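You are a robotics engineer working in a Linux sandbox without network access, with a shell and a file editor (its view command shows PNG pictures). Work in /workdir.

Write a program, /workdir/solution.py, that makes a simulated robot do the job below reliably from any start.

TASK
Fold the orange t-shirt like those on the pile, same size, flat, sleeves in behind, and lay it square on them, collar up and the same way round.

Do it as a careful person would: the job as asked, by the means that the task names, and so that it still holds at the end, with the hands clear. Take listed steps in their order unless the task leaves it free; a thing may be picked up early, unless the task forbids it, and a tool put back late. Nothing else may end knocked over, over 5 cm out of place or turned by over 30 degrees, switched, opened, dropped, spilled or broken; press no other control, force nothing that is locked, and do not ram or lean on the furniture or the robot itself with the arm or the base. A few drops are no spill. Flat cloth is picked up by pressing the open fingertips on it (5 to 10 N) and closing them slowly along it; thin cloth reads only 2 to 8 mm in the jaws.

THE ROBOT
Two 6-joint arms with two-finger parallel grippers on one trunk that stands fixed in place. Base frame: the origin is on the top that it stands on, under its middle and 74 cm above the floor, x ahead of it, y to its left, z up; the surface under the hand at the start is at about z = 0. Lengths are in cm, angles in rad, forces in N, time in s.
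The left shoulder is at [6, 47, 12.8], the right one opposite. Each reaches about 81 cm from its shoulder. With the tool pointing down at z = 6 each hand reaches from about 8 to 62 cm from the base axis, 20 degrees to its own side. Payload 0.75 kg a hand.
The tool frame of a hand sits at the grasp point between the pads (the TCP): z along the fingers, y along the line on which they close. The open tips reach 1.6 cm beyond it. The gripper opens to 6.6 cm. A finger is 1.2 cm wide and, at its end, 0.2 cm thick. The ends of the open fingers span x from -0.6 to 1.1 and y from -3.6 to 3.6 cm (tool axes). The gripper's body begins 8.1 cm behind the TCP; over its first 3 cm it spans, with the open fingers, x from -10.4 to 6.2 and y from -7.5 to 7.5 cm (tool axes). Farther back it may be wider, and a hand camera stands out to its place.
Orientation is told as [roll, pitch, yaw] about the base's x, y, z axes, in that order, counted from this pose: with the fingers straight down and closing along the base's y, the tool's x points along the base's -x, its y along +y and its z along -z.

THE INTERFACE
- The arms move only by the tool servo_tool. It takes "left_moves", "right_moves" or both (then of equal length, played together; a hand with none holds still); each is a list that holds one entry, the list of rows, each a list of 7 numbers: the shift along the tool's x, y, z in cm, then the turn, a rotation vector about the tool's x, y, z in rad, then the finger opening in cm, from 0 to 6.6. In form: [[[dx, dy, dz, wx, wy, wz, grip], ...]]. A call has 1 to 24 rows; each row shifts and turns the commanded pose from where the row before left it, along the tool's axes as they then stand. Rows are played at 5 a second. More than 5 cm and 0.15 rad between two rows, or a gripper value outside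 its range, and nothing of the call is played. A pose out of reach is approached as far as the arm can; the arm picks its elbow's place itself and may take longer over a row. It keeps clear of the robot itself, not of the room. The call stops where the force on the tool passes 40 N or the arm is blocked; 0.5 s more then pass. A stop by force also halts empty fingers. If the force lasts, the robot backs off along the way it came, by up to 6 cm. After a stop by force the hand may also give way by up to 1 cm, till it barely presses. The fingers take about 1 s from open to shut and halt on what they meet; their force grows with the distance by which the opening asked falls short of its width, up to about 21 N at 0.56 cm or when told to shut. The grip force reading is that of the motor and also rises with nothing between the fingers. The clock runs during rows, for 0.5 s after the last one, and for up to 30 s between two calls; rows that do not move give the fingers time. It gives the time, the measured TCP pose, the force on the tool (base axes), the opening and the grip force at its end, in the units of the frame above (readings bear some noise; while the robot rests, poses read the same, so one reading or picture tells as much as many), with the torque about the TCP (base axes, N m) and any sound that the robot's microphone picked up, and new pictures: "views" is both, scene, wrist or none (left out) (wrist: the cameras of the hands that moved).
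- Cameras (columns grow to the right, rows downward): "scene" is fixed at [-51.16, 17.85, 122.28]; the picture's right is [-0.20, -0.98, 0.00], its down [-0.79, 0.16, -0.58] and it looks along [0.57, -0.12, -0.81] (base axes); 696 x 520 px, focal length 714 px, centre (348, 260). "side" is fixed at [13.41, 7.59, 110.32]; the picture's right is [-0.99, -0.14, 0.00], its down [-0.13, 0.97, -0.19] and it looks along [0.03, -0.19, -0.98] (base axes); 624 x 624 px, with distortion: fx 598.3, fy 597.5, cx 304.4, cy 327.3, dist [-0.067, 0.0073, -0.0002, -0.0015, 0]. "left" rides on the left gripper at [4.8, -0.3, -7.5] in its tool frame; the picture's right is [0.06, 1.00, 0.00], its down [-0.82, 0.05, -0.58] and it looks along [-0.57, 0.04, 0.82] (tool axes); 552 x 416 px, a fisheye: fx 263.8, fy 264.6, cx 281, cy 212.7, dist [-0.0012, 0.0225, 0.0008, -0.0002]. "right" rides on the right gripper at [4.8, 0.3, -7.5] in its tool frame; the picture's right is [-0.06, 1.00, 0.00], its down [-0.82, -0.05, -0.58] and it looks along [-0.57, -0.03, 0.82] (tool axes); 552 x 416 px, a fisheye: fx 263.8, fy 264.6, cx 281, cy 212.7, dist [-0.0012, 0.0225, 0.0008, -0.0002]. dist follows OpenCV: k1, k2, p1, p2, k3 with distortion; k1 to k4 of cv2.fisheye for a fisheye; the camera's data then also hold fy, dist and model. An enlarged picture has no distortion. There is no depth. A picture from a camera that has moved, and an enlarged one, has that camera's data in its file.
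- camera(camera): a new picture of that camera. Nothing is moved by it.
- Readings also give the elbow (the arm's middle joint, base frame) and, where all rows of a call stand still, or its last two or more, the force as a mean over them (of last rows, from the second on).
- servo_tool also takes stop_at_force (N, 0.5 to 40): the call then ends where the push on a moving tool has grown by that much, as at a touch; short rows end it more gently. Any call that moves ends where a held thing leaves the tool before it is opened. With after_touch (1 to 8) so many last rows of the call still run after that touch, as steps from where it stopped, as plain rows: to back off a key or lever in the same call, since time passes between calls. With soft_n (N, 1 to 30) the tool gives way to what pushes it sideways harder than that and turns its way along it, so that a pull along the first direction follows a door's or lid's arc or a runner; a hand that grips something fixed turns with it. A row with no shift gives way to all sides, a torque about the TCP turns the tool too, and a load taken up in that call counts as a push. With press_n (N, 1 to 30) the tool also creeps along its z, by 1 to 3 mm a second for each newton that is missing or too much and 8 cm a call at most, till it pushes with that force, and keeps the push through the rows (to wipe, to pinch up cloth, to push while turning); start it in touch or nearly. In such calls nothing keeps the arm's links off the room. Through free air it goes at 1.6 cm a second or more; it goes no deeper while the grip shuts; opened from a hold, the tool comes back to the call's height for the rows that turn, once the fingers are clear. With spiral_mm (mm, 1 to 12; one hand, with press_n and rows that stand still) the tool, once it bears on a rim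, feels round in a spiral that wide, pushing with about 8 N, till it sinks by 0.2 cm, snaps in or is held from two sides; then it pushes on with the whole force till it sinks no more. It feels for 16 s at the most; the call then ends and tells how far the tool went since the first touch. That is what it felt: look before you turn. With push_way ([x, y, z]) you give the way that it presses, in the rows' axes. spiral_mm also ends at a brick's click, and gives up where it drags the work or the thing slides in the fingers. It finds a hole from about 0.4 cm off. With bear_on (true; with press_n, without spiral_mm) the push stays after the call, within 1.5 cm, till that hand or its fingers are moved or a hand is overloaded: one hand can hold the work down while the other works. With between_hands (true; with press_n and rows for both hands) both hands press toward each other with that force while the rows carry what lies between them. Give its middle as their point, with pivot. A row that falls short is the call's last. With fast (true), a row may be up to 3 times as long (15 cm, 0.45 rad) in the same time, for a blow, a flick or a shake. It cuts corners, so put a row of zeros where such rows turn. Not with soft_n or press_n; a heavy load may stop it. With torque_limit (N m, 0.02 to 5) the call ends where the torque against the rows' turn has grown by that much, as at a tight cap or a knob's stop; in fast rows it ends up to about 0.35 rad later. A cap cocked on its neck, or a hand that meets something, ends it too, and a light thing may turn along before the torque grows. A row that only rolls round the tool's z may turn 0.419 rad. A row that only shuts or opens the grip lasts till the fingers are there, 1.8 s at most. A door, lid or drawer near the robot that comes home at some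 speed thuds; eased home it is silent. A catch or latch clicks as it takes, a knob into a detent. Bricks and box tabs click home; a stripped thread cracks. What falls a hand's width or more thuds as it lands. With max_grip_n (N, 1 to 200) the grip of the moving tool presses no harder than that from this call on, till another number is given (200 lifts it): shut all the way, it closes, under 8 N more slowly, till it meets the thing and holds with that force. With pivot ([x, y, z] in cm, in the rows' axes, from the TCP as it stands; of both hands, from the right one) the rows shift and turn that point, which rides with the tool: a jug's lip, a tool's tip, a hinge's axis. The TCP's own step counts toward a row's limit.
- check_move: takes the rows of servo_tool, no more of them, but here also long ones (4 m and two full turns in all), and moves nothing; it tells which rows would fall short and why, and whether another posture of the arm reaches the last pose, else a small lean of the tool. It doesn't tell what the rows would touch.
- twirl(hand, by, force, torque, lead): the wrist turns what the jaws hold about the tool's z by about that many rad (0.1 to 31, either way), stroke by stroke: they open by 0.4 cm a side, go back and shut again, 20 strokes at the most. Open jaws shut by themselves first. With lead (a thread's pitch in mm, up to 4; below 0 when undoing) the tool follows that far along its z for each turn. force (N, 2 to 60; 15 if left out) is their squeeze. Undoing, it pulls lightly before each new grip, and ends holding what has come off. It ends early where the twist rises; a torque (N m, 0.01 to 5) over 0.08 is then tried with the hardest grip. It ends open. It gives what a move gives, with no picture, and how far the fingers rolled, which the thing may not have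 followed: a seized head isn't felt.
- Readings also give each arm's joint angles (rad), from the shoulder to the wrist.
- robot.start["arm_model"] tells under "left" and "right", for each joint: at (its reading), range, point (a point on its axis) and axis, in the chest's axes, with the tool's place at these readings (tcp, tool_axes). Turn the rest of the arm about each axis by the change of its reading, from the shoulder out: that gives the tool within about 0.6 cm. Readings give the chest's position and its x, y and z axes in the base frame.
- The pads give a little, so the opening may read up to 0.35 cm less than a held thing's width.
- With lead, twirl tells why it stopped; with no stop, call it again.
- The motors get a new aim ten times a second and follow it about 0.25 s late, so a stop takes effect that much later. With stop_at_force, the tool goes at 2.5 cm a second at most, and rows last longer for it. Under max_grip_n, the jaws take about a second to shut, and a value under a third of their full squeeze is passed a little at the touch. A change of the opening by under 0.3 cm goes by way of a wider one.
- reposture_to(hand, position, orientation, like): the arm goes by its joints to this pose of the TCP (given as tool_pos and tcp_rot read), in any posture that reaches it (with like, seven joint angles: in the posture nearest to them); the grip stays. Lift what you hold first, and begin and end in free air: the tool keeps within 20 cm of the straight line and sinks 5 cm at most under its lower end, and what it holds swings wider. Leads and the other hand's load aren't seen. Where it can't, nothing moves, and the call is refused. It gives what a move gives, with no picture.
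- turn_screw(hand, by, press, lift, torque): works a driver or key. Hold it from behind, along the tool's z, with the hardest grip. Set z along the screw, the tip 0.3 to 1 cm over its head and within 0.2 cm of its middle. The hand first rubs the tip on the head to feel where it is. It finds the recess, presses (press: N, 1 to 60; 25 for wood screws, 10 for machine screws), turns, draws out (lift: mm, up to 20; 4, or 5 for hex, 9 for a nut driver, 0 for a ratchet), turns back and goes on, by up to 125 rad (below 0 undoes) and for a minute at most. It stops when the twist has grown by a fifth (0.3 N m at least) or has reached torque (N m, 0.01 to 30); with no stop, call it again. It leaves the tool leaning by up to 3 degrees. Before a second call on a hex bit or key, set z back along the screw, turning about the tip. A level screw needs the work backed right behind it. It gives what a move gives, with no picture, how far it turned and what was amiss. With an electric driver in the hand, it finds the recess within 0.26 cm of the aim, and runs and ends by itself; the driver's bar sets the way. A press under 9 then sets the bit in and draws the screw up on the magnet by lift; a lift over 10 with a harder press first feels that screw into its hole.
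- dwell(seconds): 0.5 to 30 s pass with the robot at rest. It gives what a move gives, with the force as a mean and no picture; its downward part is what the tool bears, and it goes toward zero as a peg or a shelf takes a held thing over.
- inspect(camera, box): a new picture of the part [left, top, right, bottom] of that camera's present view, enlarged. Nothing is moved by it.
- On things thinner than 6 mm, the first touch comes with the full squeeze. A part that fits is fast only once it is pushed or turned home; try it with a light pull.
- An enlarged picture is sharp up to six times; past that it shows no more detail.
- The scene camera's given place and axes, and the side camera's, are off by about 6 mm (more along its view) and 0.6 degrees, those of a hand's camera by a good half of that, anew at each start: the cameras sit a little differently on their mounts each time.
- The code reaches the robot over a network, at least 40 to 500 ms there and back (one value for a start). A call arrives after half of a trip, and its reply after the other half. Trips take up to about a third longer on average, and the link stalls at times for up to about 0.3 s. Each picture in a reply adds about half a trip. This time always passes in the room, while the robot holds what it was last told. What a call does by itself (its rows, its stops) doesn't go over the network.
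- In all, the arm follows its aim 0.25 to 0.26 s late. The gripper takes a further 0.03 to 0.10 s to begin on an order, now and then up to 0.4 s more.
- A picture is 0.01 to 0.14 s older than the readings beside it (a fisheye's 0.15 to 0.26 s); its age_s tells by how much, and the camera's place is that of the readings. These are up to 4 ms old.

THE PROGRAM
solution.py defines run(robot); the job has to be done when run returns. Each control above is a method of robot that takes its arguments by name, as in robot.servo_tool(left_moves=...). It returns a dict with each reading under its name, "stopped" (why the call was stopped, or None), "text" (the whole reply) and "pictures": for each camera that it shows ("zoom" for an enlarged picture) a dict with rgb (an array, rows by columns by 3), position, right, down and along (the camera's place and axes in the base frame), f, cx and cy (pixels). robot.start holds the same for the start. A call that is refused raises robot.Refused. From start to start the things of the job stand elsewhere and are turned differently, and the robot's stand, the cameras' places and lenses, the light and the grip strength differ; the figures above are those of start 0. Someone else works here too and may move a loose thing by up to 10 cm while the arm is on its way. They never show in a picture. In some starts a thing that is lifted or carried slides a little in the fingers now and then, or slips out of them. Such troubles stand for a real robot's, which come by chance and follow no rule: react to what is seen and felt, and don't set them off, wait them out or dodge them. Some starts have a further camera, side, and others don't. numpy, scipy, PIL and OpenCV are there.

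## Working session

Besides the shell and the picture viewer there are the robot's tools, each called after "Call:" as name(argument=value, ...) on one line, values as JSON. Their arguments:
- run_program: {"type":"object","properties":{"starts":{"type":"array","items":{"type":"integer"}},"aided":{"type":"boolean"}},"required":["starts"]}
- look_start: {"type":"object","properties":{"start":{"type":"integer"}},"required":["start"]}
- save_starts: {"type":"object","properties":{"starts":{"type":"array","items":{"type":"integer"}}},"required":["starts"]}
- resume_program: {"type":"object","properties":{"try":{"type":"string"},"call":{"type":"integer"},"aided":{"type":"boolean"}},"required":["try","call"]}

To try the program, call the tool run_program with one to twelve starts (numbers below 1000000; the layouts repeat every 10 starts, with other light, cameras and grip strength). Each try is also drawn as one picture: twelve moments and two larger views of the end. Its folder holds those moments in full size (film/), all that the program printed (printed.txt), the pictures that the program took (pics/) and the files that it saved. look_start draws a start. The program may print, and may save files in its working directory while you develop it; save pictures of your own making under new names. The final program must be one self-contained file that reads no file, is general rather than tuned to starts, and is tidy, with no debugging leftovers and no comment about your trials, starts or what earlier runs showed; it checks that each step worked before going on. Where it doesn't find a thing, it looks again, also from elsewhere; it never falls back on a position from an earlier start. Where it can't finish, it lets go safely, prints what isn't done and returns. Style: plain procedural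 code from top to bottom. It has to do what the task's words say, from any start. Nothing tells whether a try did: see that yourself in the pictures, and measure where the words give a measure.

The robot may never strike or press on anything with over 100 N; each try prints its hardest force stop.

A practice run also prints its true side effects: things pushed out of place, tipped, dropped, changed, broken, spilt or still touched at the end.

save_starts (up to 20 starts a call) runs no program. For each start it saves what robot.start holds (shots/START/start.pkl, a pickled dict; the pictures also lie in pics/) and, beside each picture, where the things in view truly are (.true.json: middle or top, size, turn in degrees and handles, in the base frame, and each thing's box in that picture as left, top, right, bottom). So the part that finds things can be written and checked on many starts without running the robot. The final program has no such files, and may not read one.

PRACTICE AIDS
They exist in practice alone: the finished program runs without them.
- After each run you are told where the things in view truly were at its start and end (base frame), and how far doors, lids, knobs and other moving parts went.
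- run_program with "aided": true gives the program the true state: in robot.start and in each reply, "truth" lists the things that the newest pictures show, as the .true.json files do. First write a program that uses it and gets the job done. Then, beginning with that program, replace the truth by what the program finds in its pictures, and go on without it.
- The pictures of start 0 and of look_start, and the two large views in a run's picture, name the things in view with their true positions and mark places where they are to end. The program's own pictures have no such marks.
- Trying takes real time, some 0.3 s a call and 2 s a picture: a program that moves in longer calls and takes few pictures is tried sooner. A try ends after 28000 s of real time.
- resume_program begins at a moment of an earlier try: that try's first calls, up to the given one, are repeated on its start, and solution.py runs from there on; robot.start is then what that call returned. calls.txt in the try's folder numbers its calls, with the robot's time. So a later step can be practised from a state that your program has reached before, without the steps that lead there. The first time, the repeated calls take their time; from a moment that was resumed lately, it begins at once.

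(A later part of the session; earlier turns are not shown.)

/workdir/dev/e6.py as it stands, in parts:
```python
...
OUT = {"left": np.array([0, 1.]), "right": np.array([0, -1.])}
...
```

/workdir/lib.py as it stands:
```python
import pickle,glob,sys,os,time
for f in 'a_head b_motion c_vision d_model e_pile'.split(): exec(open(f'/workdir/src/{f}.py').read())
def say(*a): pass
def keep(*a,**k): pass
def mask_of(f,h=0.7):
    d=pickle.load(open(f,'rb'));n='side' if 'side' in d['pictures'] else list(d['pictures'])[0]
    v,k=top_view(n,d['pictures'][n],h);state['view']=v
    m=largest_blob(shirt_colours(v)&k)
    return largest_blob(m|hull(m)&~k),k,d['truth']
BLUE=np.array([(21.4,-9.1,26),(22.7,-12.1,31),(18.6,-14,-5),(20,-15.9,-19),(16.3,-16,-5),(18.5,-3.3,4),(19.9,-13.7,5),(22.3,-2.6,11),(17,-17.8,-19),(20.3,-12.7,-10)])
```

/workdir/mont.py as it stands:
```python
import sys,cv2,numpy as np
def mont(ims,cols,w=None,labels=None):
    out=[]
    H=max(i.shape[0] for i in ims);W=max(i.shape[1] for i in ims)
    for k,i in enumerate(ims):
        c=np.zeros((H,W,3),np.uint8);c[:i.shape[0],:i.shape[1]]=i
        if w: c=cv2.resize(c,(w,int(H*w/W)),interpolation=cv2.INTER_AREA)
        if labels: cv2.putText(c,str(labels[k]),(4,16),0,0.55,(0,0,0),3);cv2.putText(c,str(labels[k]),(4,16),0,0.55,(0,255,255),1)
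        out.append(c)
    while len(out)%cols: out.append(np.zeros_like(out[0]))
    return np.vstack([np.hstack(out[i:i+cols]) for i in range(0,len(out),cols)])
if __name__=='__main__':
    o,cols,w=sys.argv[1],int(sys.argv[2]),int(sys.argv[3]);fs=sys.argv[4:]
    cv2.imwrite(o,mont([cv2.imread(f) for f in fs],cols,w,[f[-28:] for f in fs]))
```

```bash
cd /workdir; cat > rep.sh <<'E'
#!/bin/bash
R=$1
BOX="(-25,25,-13,13)" python3 sv.py 12 6 runs/${R}_start*/s*_zstrip.pkl && BOX="(-30,2,-14,14)" OUT=v/b.png python3 sv.py 10 6.7 runs/${R}_start*/s*_zhalf.pkl;  BOX="(-16,16,-15,15)" OUT=v/c.png python3 sv.py 6 10 runs/${R}_start*/s*_zend.pkl; python3 -c "
import cv2,numpy as np
a,b=cv2.imread('v/a.png'),cv2.imread('v/b.png');w=max(a.shape[1],b.shape[1]);cv2.imwrite('v/a.png',np.vstack([np.pad(x,((0,0),(0,w-x.shape[1]),(0,0))) for x in (a,b)]))"
E
chmod +x rep.sh; ./rep.sh 015; python3 judge.py 015; for n in 0 1 2 22 23 3 4 5 6 7 8 9; do echo "== $n"; grep -h -E "^(variant|half|end|held|SETB)|crease|TEXT" runs/015_start$n/log.txt | cut -c1-150; done
```

```text
0 neck-mid [-1.3] tips [ 4.6 -5.7]
1 neck-mid [-0.2] tips [ 5.3 -5.2] 
    end c [ 0.8 -0.1] size [17.5 17.6] ang -4 neck [10.8 -0.7] top 9.0 pile [0. 0. 0.] 
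    end c [-0.1 -0.1] size [19.3 17.9] ang -2 neck [10.8 -0.7] top 8.2 pile [0. 0. 0.] 
    end c [-0.2 -0.2] size [20. 18.] ang -3 neck [10.8 -0.8] top 7.7 pile [0. 0. 0.]
2 neck-mid [-0.7] tips [ 5.2 -5.4] 
    end c [2.1 0.4] size [17.8 18.2] ang 0 neck [ 9.4 -0.4] top 8.7 pile [0. 0. 0.] 
    end c [1.4 0.3] size [18.7 18.2] ang 0 neck [ 9.6 -0.4] top 8.6 pile [0. 0. 0.] 
    end c [1.3 0.3] size [18.8 18.3] ang 0 neck [ 9.7 -0.7] top 8.6 pile [0. 0. 0.]
22 neck-mid [-1.4] tips [ 4.1 -5.8] 
    end c [ 0.7 -1.7] size [18.9 14.4] ang -7 neck [10.4 -3.1] top 8.2 pile [0. 0. 0.] 
    end c [ 0.4 -1.7] size [19.6 14.7] ang -9 neck [10.5 -3.2] top 8.1 pile [0. 0. 0.] 
    end c [ 0.2 -1.8] size [20.  14.5] ang -8 neck [10.6 -3.5] top 7.8 pile [0. 0. 0.]
23 neck-mid [0.4] tips [ 6.1 -4.7]
3 neck-mid [0.4] tips [ 5.  -5.3] 
    end c [1.3 0.8] size [19.1 16.9] ang -2 neck [10.8 -0.7] top 8.9 pile [0. 0. 0.] 
    end c [0.8 0.6] size [20.2 17.1] ang -2 neck [10.8 -0.6] top 8.3 pile [0. 0. 0.] 
    end c [0.8 0.6] size [20.8 17. ] ang -2 neck [10.9 -0.8] top 7.8 pile [0. 0. 0.]
4 neck-mid [1.5] tips [ 5.8 -4.1] 
    end c [0.8 0.8] size [19.8 17.5] ang -1 neck [10.7 -1.1] top 9.4 pile [0. 0. 0.] 
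    end c [0.1 0.8] size [20.7 17.6] ang 0 neck [10.8 -1.1] top 8.6 pile [0. 0. 0.] 
    end c [-0.   0.8] size [21.5 17.5] ang 0 neck [10.7 -1.2] top 8.2 pile [0. 0. 0.]
5 neck-mid [-1.] tips [ 4.3 -5.8]
6 neck-mid [0.4] tips [ 5.6 -4.9] 
    end c [ 1.8 -0. ] size [18.6 18.2] ang -7 neck [10.6 -5.9] top 8.8 pile [0. 0. 0.] 
    end c [1. 0.] size [20.7 18.2] ang -6 neck [10.8 -5.9] top 8.0 pile [0. 0. 0.] 
    end c [ 0.  -0.7] size [18.5 20.8] ang -13 neck [10.8 -6.3] top 7.8 pile [0. 0. 0.]
7 neck-mid [0.3] tips [ 4.8 -5.4] 
    end c [ 3.4 -0.1] size [21.3 18.3] ang 0 neck [ 6.  -3.5] top 8.3 pile [-0.5  0.2  0. ] 
    end c [2.5 0.2] size [23.5 17.7] ang -2 neck [ 6.3 -3.5] top 7.8 pile [-0.5  0.2  0. ] 
    end c [2.3 0.1] size [24.  17.6] ang -3 neck [ 6.3 -4. ] top 7.6 pile [-0.5  0.2  0. ]
8 neck-mid [0.1] tips [ 4.3 -6.2] 
    end c [2.  1.4] size [18.9 17.1] ang 1 neck [7.5 0.1] top 8.5 pile [-0.4  0.   5. ] 
    end c [1.2 1.3] size [20.4 16.9] ang 0 neck [7.6 0.3] top 8.5 pile [-0.3 -0.3  6. ] 
    end c [1.  1.3] size [20.6 16.9] ang 0 neck [ 7.6 -0.1] top 8.3 pile [-0.3 -0.3  6. ]
9 neck-mid [-0.8] tips [ 4.  -5.8] 
    end c [1.4 0.1] size [18.  19.6] ang -5 neck [ 8.3 -2.2] top 8.5 pile [0. 0. 0.] 
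    end c [0.7 0.3] size [20.1 19.7] ang -8 neck [ 8.5 -2.3] top 8.6 pile [0. 0. 0.] 
    end c [0.7 0.3] size [20.1 19.8] ang -7 neck [ 8.5 -2.5] top 8.2 pile [0. 0. 0.]
== 0
variant 0.1
pinched at [18.9, -7.2] [18.3, 5.3] crease -2.3
  TEXT ['stopped in row 4 (left hand): the held thing left the tool; the commanded pose is now the measured one']
SETBACK a shoulder slipped out of the fingers Traceback (most recent call last):
== 1
variant 0.2
pinched at [18.8, -6.4] [18.5, 5.4] crease -2.5
half [45.8, 11.0, -19.2] 22.2 19.2 fill 89.3
held at [-8.4, 6.1] [-8.4, -6.0]
end [0.6, -0.3] -3.8 23.3 19.1 fill 88.4 edges [[1.2, -0.4], [-0.2, 0.5]]
== 2
variant 0.1
pinched at [18.8, -6.9] [19.6, 5.1] crease -2.5
half [45.3, 4.5, -28.3] 20.6 19.7 fill 93.4
held at [-8.3, 6.3] [-7.3, -5.7]
end [1.4, 0.3] -0.2 21.3 20.5 fill 87.6 edges [[0.7, 1.1], [-2.1, 0.5]]
SETBACK the shirt does not lie square on the pile Traceback (most recent call last):
== 22
variant 0.2
pinched at [19.4, -5.8] [17.6, 6.4] crease -3.2
half [47.2, 2.3, -28.8] 23.9 19.8 fill 81.2
held at [-8.9, 5.9] [-10.1, -5.8]
end [0.8, 0.4] -13.4 23.5 21.9 fill 82.3 edges [[2.0, 1.6], [0.5, 2.0]]
SETBACK the fold came loose on the way to the pile Traceback (most recent call last):
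== 23
variant 0.1
  TEXT ['stopped in row 2 (left hand): the held thing left the tool; the commanded pose is now the measured one']
pinched at [18.1, -6.7] [20.0, 6.5] crease -2.8
  TEXT ['stopped in row 4 (left hand): the held thing left the tool; the commanded pose is now the measured one']
SETBACK a shoulder slipped out of the fingers Traceback (most recent call last):
== 3
variant 0.2
pinched at [17.6, -7.3] [18.6, 5.3] crease -2.4
half [42.5, 4.6, -34.4] 22.2 20.5 fill 87.8
held at [-9.3, 5.9] [-8.6, -5.9]
end [1.3, 0.5] -1.4 21.6 20.0 fill 89.7 edges [[0.9, 1.0], [-1.7, 0.3]]
== 4
variant 0.2
pinched at [17.1, -6.8] [19.2, 5.8] crease -3.4
half [45.6, -0.2, -22.6] 23.0 21.0 fill 85.3
held at [-9.3, 6.3] [-9.2, -5.8]
end [0.6, 1.0] -1.4 23.1 19.7 fill 89.4 edges [[0.8, 1.3], [-0.4, -0.5]]
== 5
variant 0.2
pinched at [17.7, -7.3] [16.9, 6.1] crease -3.3
  TEXT ['stopped in row 4 (left hand): the held thing left the tool; the commanded pose is now the measured one']
SETBACK a shoulder slipped out of the fingers Traceback (most recent call last):
== 6
variant 0.2
pinched at [19.2, -5.6] [17.2, 8.0] crease -2.4
half [44.3, 5.9, -25.1] 21.5 21.7 fill 84.9
held at [-8.7, 6.5] [-9.0, -5.4]
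end [1.4, 0.2] -7.9 22.6 22.4 fill 85.4 edges [[1.4, 1.6], [-1.3, 2.4]]
SETBACK the fold came loose on the way to the pile Traceback (most recent call last):
== 7
variant 0.1
pinched at [18.5, -7.2] [18.4, 5.7] crease -2.5
half [51.5, 13.7, 0.0] 20.8 19.6 fill 90.7
held at [-6.4, 6.5] [-8.4, -5.9]
end [1.2, -0.3] -4.3 21.5 21.8 fill 86.1 edges [[1.0, 0.6], [-1.4, 1.9]]
SETBACK the fold came loose on the way to the pile Traceback (most recent call last):
== 8
variant 0.1
pinched at [18.1, -6.2] [17.0, 5.2] crease -3.5
half [46.5, 1.9, -5.0] 22.0 20.6 fill 84.2
held at [-8.8, 5.9] [-8.8, -6.4]
end [0.9, 1.0] 7.1 21.9 19.8 fill 89.6 edges [[1.1, 2.1], [-1.3, -0.8]]
SETBACK the shirt does not lie square on the pile Traceback (most recent call last):
== 9
variant 0.1
pinched at [18.1, -7.0] [16.9, 5.7] crease -2.8
half [45.2, 6.3, -16.2] 21.9 21.1 fill 88.2
held at [-7.9, 6.3] [-8.1, -5.5]
end [0.5, -0.1] -4.9 20.8 21.1 fill 91.2 edges [[0.4, 0.7], [-1.3, 1.7]]
SETBACK the fold came loose on the way to the pile Traceback (most recent call last):
```

View /workdir/v/a.png

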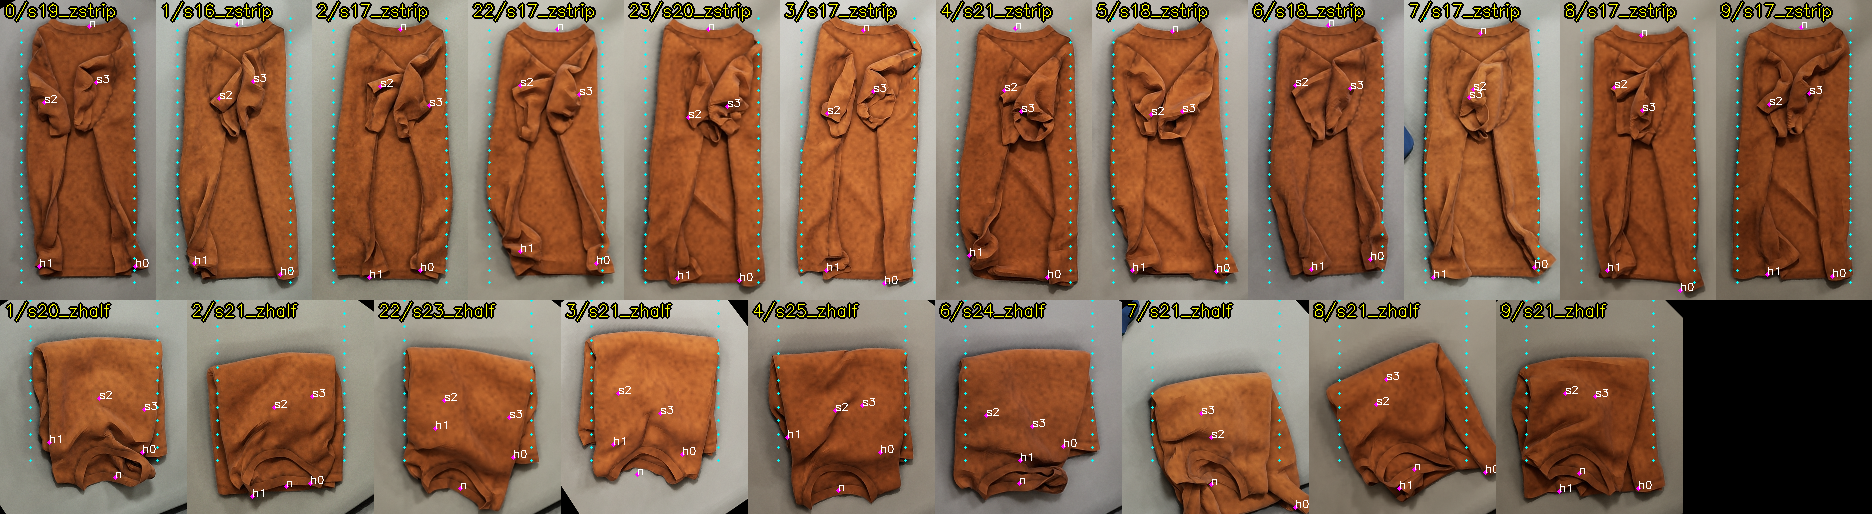

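View /workdir/v/c.png

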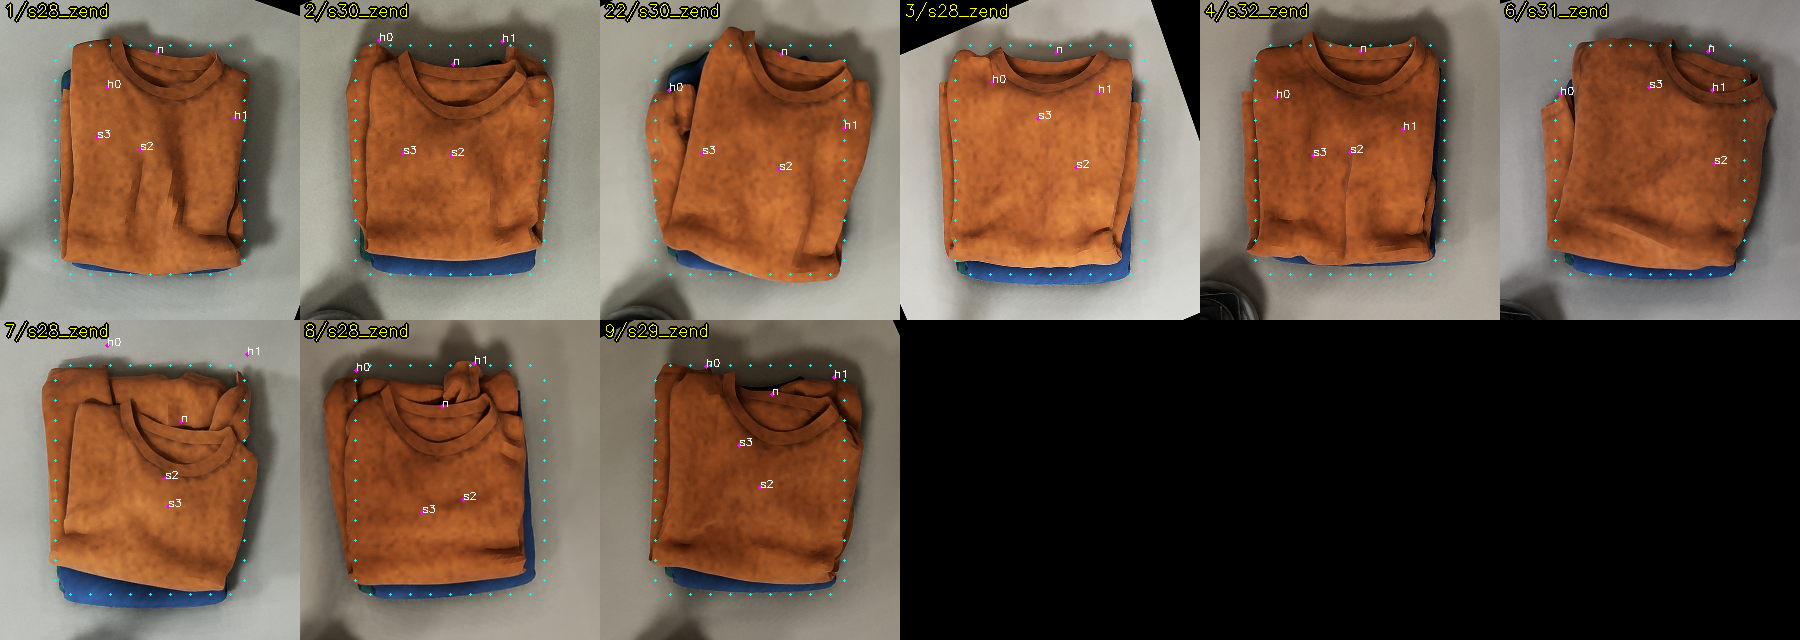

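```bash
cd /workdir && wc -l src/* dev/* && cat src/a_head.py src/b_motion.py
```

```text
   81 src/a_head.py
  120 src/b_motion.py
  133 src/c_vision.py
   67 src/d_model.py
   95 src/e_pile.py
  162 src/f_hands.py
  354 src/g_steps.py
  191 dev/base.py
   21 dev/dbg.py
   21 dev/e1.py
   11 dev/e2.py
   21 dev/e3.py
   51 dev/e4.py
  181 dev/e5.py
  167 dev/e6.py
   41 dev/e7.py
   32 dev/e8.py
   55 dev/e9.py
   86 dev/old_model.py
   13 dev/p1.py
   16 dev/v1.py
 1919 total
"""Spread the orange t-shirt, fold it like those on the pile and lay it on them.

Lengths are in cm and angles in degrees. A hand's aim is the vector
[fingertip x, y, z, yaw, tilt of the fingers toward x, toward y, finger opening].
"""
import re

import cv2
import numpy as np
from scipy import ndimage, optimize, stats
from scipy.spatial.transform import Rotation

HANDS = ("left", "right")
SIDES = {"left": 1, "right": -1}
SHOULDER = {"left": np.array([6.0, 47.0, 12.8]), "right": np.array([6.0, -47.0, 12.8])}
FINGERS_DOWN = np.diag([-1.0, 1.0, -1.0])
TIP, OPEN = 1.6, 6.6
HAND_LENGTH, FOREARM, UPPER_ARM = 21.6, 30.0, 30.6
HAND_HULL = np.array([[x, side * y, -9.7] for x, y in ((-12, 3), (-3, 7.5), (3, 7.5), (6.2, 1)) for side in (1, -1)])
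MAX_SPAN, MAX_WRIST_BEND, MAX_TURN = 58.0, 2.1, 0.145
WALL_X, SHELF_X, SHELF_Z = 61.5, 45.5, 65.0
MAST = np.array([[np.clip((7 - z) / 3, -16.5, 0), 0, z] for z in np.arange(2, 72, 0.5)])
PILE_TOP, ROUNDED_EDGES = 4.2, 0.9
FRONT = np.array([47.0, 7.0])
ATTEMPTS = 6

# The table is mapped from above: rows run toward -x, columns toward -y.
MAP_X, MAP_Y, MAP_SHAPE, PX = 62.0, 62.0, (350, 520), 5

state = {}


class Setback(Exception):
    """A step did not work; the shirt has to be looked at again."""


# ---------------------------------------------------------------- geometry

def unit(v):
    return np.asarray(v, float) / (np.linalg.norm(v) + 1e-9)


def way(angle):
    return np.array([np.cos(np.radians(angle)), np.sin(np.radians(angle))])


def angle_of(v):
    return float(np.degrees(np.arctan2(v[1], v[0])))


def wrap(angle, period=360):
    return (angle + period / 2) % period - period / 2


def placed(points, frame):
    """Points of a frame (x, y, angle), in table coordinates."""
    return np.asarray(points, float) @ np.array([way(frame[2]), way(frame[2] + 90)]) + frame[:2]


def within(points, frame):
    """Table points in the coordinates of a frame (x, y, angle)."""
    return (np.asarray(points, float) - frame[:2]) @ np.array([way(frame[2]), way(frame[2] + 90)]).T


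def distance(a, b):
    return np.linalg.norm(np.asarray(a, float)[..., :2] - np.asarray(b, float)[..., :2], axis=-1)


def to_map(points):
    points = np.asarray(points, float)
    return np.stack([MAP_Y - points[..., 1], MAP_X - points[..., 0]], -1) * PX - 0.5


def from_map(pixels):
    pixels = (np.asarray(pixels, float) + 0.5) / PX
    return np.stack([MAP_X - pixels[..., 1], MAP_Y - pixels[..., 0]], -1)


GRID = from_map(np.stack(np.meshgrid(np.arange(MAP_SHAPE[1]), np.arange(MAP_SHAPE[0])), -1))


# ---------------------------------------------------------------- arms

def bearing(hand, point):
    return angle_of(np.asarray(point[:2]) - SHOULDER[hand][:2])


def tool_axes(yaw, tilts):
    tilts = np.radians(np.atleast_2d(tilts))
    tilted = Rotation.from_rotvec(np.c_[tilts[:, 1], -tilts[:, 0], np.zeros(len(tilts))])
    return tilted.as_matrix() @ (Rotation.from_euler("z", yaw, degrees=True).as_matrix() @ FINGERS_DOWN)


def workable_tilt(hand, aim, direction):
    """An aim's tilt, increased in a direction until the arm reaches it and the hand clears the wall."""
    tilts = aim[4:6] + np.arange(0, 110, 0.5)[:, None] * direction
    axes = tool_axes(aim[3], tilts)
    wrist = aim[:3] - HAND_LENGTH * axes[:, :, 2] - SHOULDER[hand]
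    span, out = np.linalg.norm(wrist, axis=1), np.linalg.norm(wrist[:, :2], axis=1)
    slope = np.arctan2(out, wrist[:, 2]) + np.arccos(
        np.clip((span ** 2 + FOREARM ** 2 - UPPER_ARM ** 2) / (2 * FOREARM * span), -1, 1))
    forearm = np.c_[wrist[:, :2] * (np.sin(slope) / out)[:, None], np.cos(slope)]
    bend = np.arccos(np.clip((forearm * axes[:, :, 2]).sum(1), -1, 1))
    excess = np.max([span - MAX_SPAN, 10 * (bend - MAX_WRIST_BEND),
                     aim[0] + (axes[:, 0] @ HAND_HULL.T).max(1) - WALL_X], axis=0)
    return tilts[np.argmin(np.maximum(excess, 0))]


def pose(hand, aim):
    axes = tool_axes(aim[3], workable_tilt(hand, aim, way(bearing(hand, aim))))[0]
    return aim[:3] - TIP * axes[:, 2], axes


def measured_pose(hand):
    reply = state["reply"]
    return np.array(reply[hand + "_tool_pos"]), Rotation.from_euler("xyz", reply[hand + "_tcp_rot"]).as_matrix() @ FINGERS_DOWN


def fingertip(hand):
    position, axes = measured_pose(hand)
    return position + TIP * axes[:, 2]


def holds(hand):
    return state[hand][6] == 0 and state["reply"][hand + "_finger_gap"] > 0.08


def take_over(robot):
    state.update(robot=robot, reply=robot.start, commanded={}, shift={hand: np.zeros(2) for hand in HANDS})
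    for hand in HANDS:
        position, axes = measured_pose(hand)
        state["commanded"][hand] = position + [0, 0, 0.5], axes
        tilt = unit(axes[:2, 2]) * np.degrees(np.arccos(np.clip(-axes[2, 2], -1, 1)))
        turned = FINGERS_DOWN @ tool_axes(0, tilt)[0].T @ axes
        yaw = bearing(hand, position) + wrap(angle_of(turned[:2, 1]) - 90 - bearing(hand, position))
        state[hand] = np.array([*fingertip(hand), yaw, *tilt, min(robot.start[hand + "_finger_gap"], OPEN)])


def at(point=(None, None), z=None, yaw=None, tilt=(None, None), grip=None):
    """An aim; what is left out stays as it is."""
    return np.array([*point[:2], z, yaw, *tilt, grip], float)


def rows_between(poses, aims):
    return np.array([[*(a.T @ (q - p)), *Rotation.from_matrix(a.T @ b).as_rotvec(), np.clip(aim[6], 0, OPEN)]
                     for (p, a), (q, b), aim in zip(poses, poses[1:], aims)])


def plan(stations, step):
    """Rows that lead the hands through the stations: for each row its station, and each hand's aim, pose and row."""
    here = {hand: (state[hand], state["commanded"][hand]) for hand in stations[0]}
    planned = []
    for station in stations:
        goals = [station]
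        while goals:
            ahead = {hand: (aim, pose(hand, aim)) for hand, aim in goals.pop().items()}
            rows = {hand: rows_between([here[hand][1], ahead[hand][1]], [ahead[hand][0]])[0] for hand in here}
            parts = max(max(np.linalg.norm(row[:3]) / step, np.linalg.norm(row[3:6]) / MAX_TURN) for row in rows.values())
            parts = int(np.ceil(parts))
            if parts > 1 and max(np.abs(ahead[hand][0] - here[hand][0]).max() for hand in here) > 0.8:
                goals += [{hand: here[hand][0] + (ahead[hand][0] - here[hand][0]) * k / parts for hand in here}
                          for k in range(parts, 0, -1)]
                continue
            parts = max(parts, 1)
            planned += [(station, ahead, {hand: [*(row[:6] / parts), row[6]] for hand, row in rows.items()})] * parts
            here = ahead
    return planned


def move(paths, step=4.8, views=None):
    """Lead each hand of paths through its list of aims, both in step."""
    stations, aims = [], {hand: state[hand] for hand in paths}
    for i in range(max(len(path) for path in paths.values())):
        asked = {hand: path[min(i, len(path) - 1)] for hand, path in paths.items()}
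        aims = {hand: np.where(np.isnan(asked[hand]), aims[hand], asked[hand]) for hand in paths}
        stations.append(aims)
    planned, stops = plan(stations, step), 0
    while planned:
        call = {hand + "_moves": [[[float(v) for v in rows[hand]] for _, _, rows in planned[:24]]] for hand in paths}
        if views and len(planned) <= 24:
            call["views"] = views
        reply = state["reply"] = state["robot"].servo_tool(**call)
        halted = [hand for hand in paths if reply["stopped"] or re.search(f"(^|{hand} hand )out of reach", reply["text"], re.M)]
        last_row = re.search(r"row (\d+)", reply["stopped"] or reply["text"]) if halted else None
        done = int(np.clip(int(last_row.group(1)) if last_row else 24, 1, len(planned)))
        station, reached, _ = planned[done - 1]
        planned = planned[done:]
        for hand in paths:
            state[hand], state["commanded"][hand] = reached[hand][0].copy(), reached[hand][1]
        log(reply, paths)  #dbg
        for hand in paths:
            if hand in halted or np.linalg.norm(fingertip(hand) - state[hand][:3]) > 6:
                state[hand][:3], state["commanded"][hand] = fingertip(hand), measured_pose(hand)
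        if halted:
            stops += 1
            if stops > 2 or "left the tool" not in (reply["stopped"] or "left the tool"):
                raise Setback(reply["stopped"] or "a hand could not reach its place")
            planned = plan(stations[[s is station for s in stations].index(True):], step)
```

```bash
cd /workdir && cat src/f_hands.py
```

```text
# ---------------------------------------------------------------- handling cloth

def off_pile(points):
    """How far points lie outside the pile."""
    pile = state["pile"]
    return (np.abs(within(points, pile["frame"])) - [pile["length"] / 2, pile["width"] / 2]).max(-1)


def ground(point, margin=0.0):
    return PILE_TOP * (off_pile(point[:2]) < margin)


def nearest_yaw(hand, point, yaw, period=180):
    return bearing(hand, point) + wrap(yaw - bearing(hand, point), period)


def yaw_by_pile(point, yaw):
    """Close to the pile, the fingers have to open along its edge."""
    pile = state["pile"]
    if off_pile(point) > 6.5:
        return yaw
    return pile["frame"][2] + 90 * np.argmax(np.abs(within(point, pile["frame"])) - [pile["length"] / 2, pile["width"] / 2])


def reach(hand, point):
    return distance(point, SHOULDER[hand])


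def grip_pose(hand, point, yaw, tilt=(0, 0)):
    """The yaw and the least tilt that reach a point of the table with both fingertips level."""
    ahead = nearest_yaw(hand, point, yaw)
    lean = bearing(hand, point) + np.clip(ahead - bearing(hand, point), -45, 45)
    yaw += (lean - ahead) * (reach(hand, point) > 56)
    return yaw, workable_tilt(hand, at(point + 1.5 * way(bearing(hand, point)), 0, yaw, tilt, 0), way(lean))


def hover(spots, shirt, height):
    """Bring the hands over their spots; their own cameras tell where the cloth lies, and whether it still does as mapped."""
    paths = {}
    for hand, (point, *stance) in spots.items():
        if point[0] > WALL_X - 2.5 or not 14 < reach(hand, point) < 73 or distance(point, (0, 0)) < 7:
            raise Setback("the shirt lies out of reach")
        low = max(ground(point) + height + 4.5, ground(point, 4) + 1.8)
        clear = max(low + 4, ground(point, 6) + 7)
        paths[hand] = [at(z=max(clear, state[hand][2])), at(point + state["shift"][hand], clear, *grip_pose(hand, point, *stance), OPEN),
                       at(z=low), at()]
    move(paths, views="wrist")
    keep("hover", spots=spots, mask=shirt, shift=dict(state["shift"]))  #dbg
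    for hand, (point, *_) in spots.items():
        view, free = top_view(hand, state["reply"]["pictures"][hand], ground(point) + height)
        weight = free * np.exp(-distance(GRID, point + state["shift"][hand]) ** 2 / 50)
        more, mismatch = offset(shifted(shirt, state["shift"][hand]), np.ones(MAP_SHAPE, bool), shirt_colours(view), weight)
        say("shift", hand, state["shift"][hand] + more, "mismatch", mismatch, "of", float(weight.sum() / PX ** 2))  #dbg
        if mismatch > 10 or np.linalg.norm(more) > 3.5:
            return False
        state["shift"][hand] = state["shift"][hand] + more
    return True


def pinch(points, gap, height, firmer):
    """Press the open fingertips on the cloth and close them along it."""
    goals = {hand: point + state["shift"][hand] for hand, point in points.items()}
    aims = {hand: goal - 0.4 * way(bearing(hand, goal)) for hand, goal in goals.items()}
    for _ in range(2):
        move({hand: [at(aim, ground(points[hand]) + z, grip=gap) for z in (height + 2.2, height + 0.7, 0.65 - reach(hand, aim) / 65)]
              for hand, aim in aims.items()})
        aims = {hand: aim + goals[hand] - fingertip(hand)[:2] for hand, aim in aims.items() if distance(fingertip(hand), goals[hand]) > 1.0}
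        if not aims:
            break
    depths = {hand: fingertip(hand)[2] - 0.1 - (1 + firmer) * reach(hand, goal) / 80 for hand, goal in goals.items()}
    move({hand: [at(z=depth), at(grip=gap / 2), at(grip=0)] for hand, depth in depths.items()})
    return all(holds(hand) for hand in points)


def grasp(choose, shirt, gap=4.0, height=0.3):
    """Pinch the shirt at the spots (point, yaw, tilt) that choose picks from its outline; look again after a miss."""
    for attempt in range(4):
        spots = choose(shirt)
        if hover(spots, shirt, height) or attempt > 0:
            if pinch({hand: spot[0] for hand, spot in spots.items()}, min(gap + 0.7 * attempt, OPEN), height, 0.2 * attempt):
                return
        let_go(spots)
        step_aside(spots)
        shirt = find_shirt()
    raise Setback("the fingers caught no cloth")


def held_point(hand):
    """The point of the map that a hand holds."""
    return fingertip(hand)[:2] - state["shift"][hand]


def carry(paths, step=4.8):
    move(paths, step)
    if not all(holds(hand) for hand in paths):
        raise Setback("the cloth slipped out of the fingers")


def let_go(hands):
    """Open the hands and draw them off the cloth along their fingers."""
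    paths = {}
    for hand in hands:
        back = [state[hand][:3] - length * state["commanded"][hand][1][:, 2] for length in (1.8, 5.5)]
        paths[hand] = [at(z=max(state[hand][2], fingertip(hand)[2])), at(grip=max(3.5, state[hand][6]))] + [at(point, point[2]) for point in back] + [at(z=max(back[1][2], 12))]
    move(paths)


def step_aside(hands=HANDS):
    rest = {"left": (27, 54), "right": (30, -38)}
    move({hand: [at(rest[hand], 26, bearing(hand, rest[hand]), (0, 0))] for hand in hands})


def set_down():
    """Free both hands, laying what one of them carries on the table in front."""
    carrying = [hand for hand in HANDS if holds(hand) and fingertip(hand)[2] > 10][:1]
    others = [hand for hand in HANDS if hand not in carrying]
    let_go(others)
    step_aside(others)
    for hand in carrying:
        point = FRONT * (1, 2 * np.sign(SHOULDER[hand][1]))
        move({hand: [at(point, max(state[hand][2], 30), bearing(hand, point), (0, 0)), at(z=6)]})
        let_go(carrying)
        step_aside(carrying)


def pair(middle, direction, span):
    """Where the two hands stand, side by side across a direction."""
    return {"left": middle + span / 2 * way(direction + 90), "right": middle - span / 2 * way(direction + 90)}


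def stretch(middle, direction, spans):
    """Part the hands by stages until the cloth between them is taut; gives the span that keeps it nearly so."""
    for span in spans:
        carry({hand: [at(point)] for hand, point in pair(middle, direction, span).items()})
        lag = span - distance(fingertip("left"), fingertip("right"))
        if lag > 2.1:
            return span - 2 * lag + 2.5
    return span - 1


def lay(ends, direction, track):
    """Lay hanging cloth out behind the hands, which travel in a direction; a track lists the way left to go, height and tilt."""
    carry({hand: [at(end - left * way(direction), max(z, ground(end - left * way(direction), 5) + 2.3), tilt=tilt * way(direction))
                  for left, z, tilt in track] for hand, end in ends.items()})


def fold_over(ends, height, tilts, rise):
    """Swing the held edge over to its ends, tilting the hands on the way; rise is the height of the swing for its length."""
    paths = {}
    for hand, end in ends.items():
        start, end = state[hand].copy(), end + state["shift"][hand]
        length = distance(start, end)
        if rise > 0.5:
            track = [(0.2, 0.45 * length + 1), (0.7, rise * length + 1.2), (1.1, 0.55 * length + 1), (1.06, height + 1.5), (1, height)]
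        else:
            track = [((1 - np.cos(a)) / 2, np.interp(a, (0, np.pi), (max(start[2], 0.5), height)) + (rise * length + 0.8) * np.sin(a))
                     for a in np.linspace(0, np.pi, 7)[1:]]
        paths[hand] = [at(start[:2] + part * (end - start[:2]), z, tilt=start[4:6] + min(part, 1) * (tilts[hand] - start[4:6]))
                       for part, z in track]
    move(paths, step=4)
```

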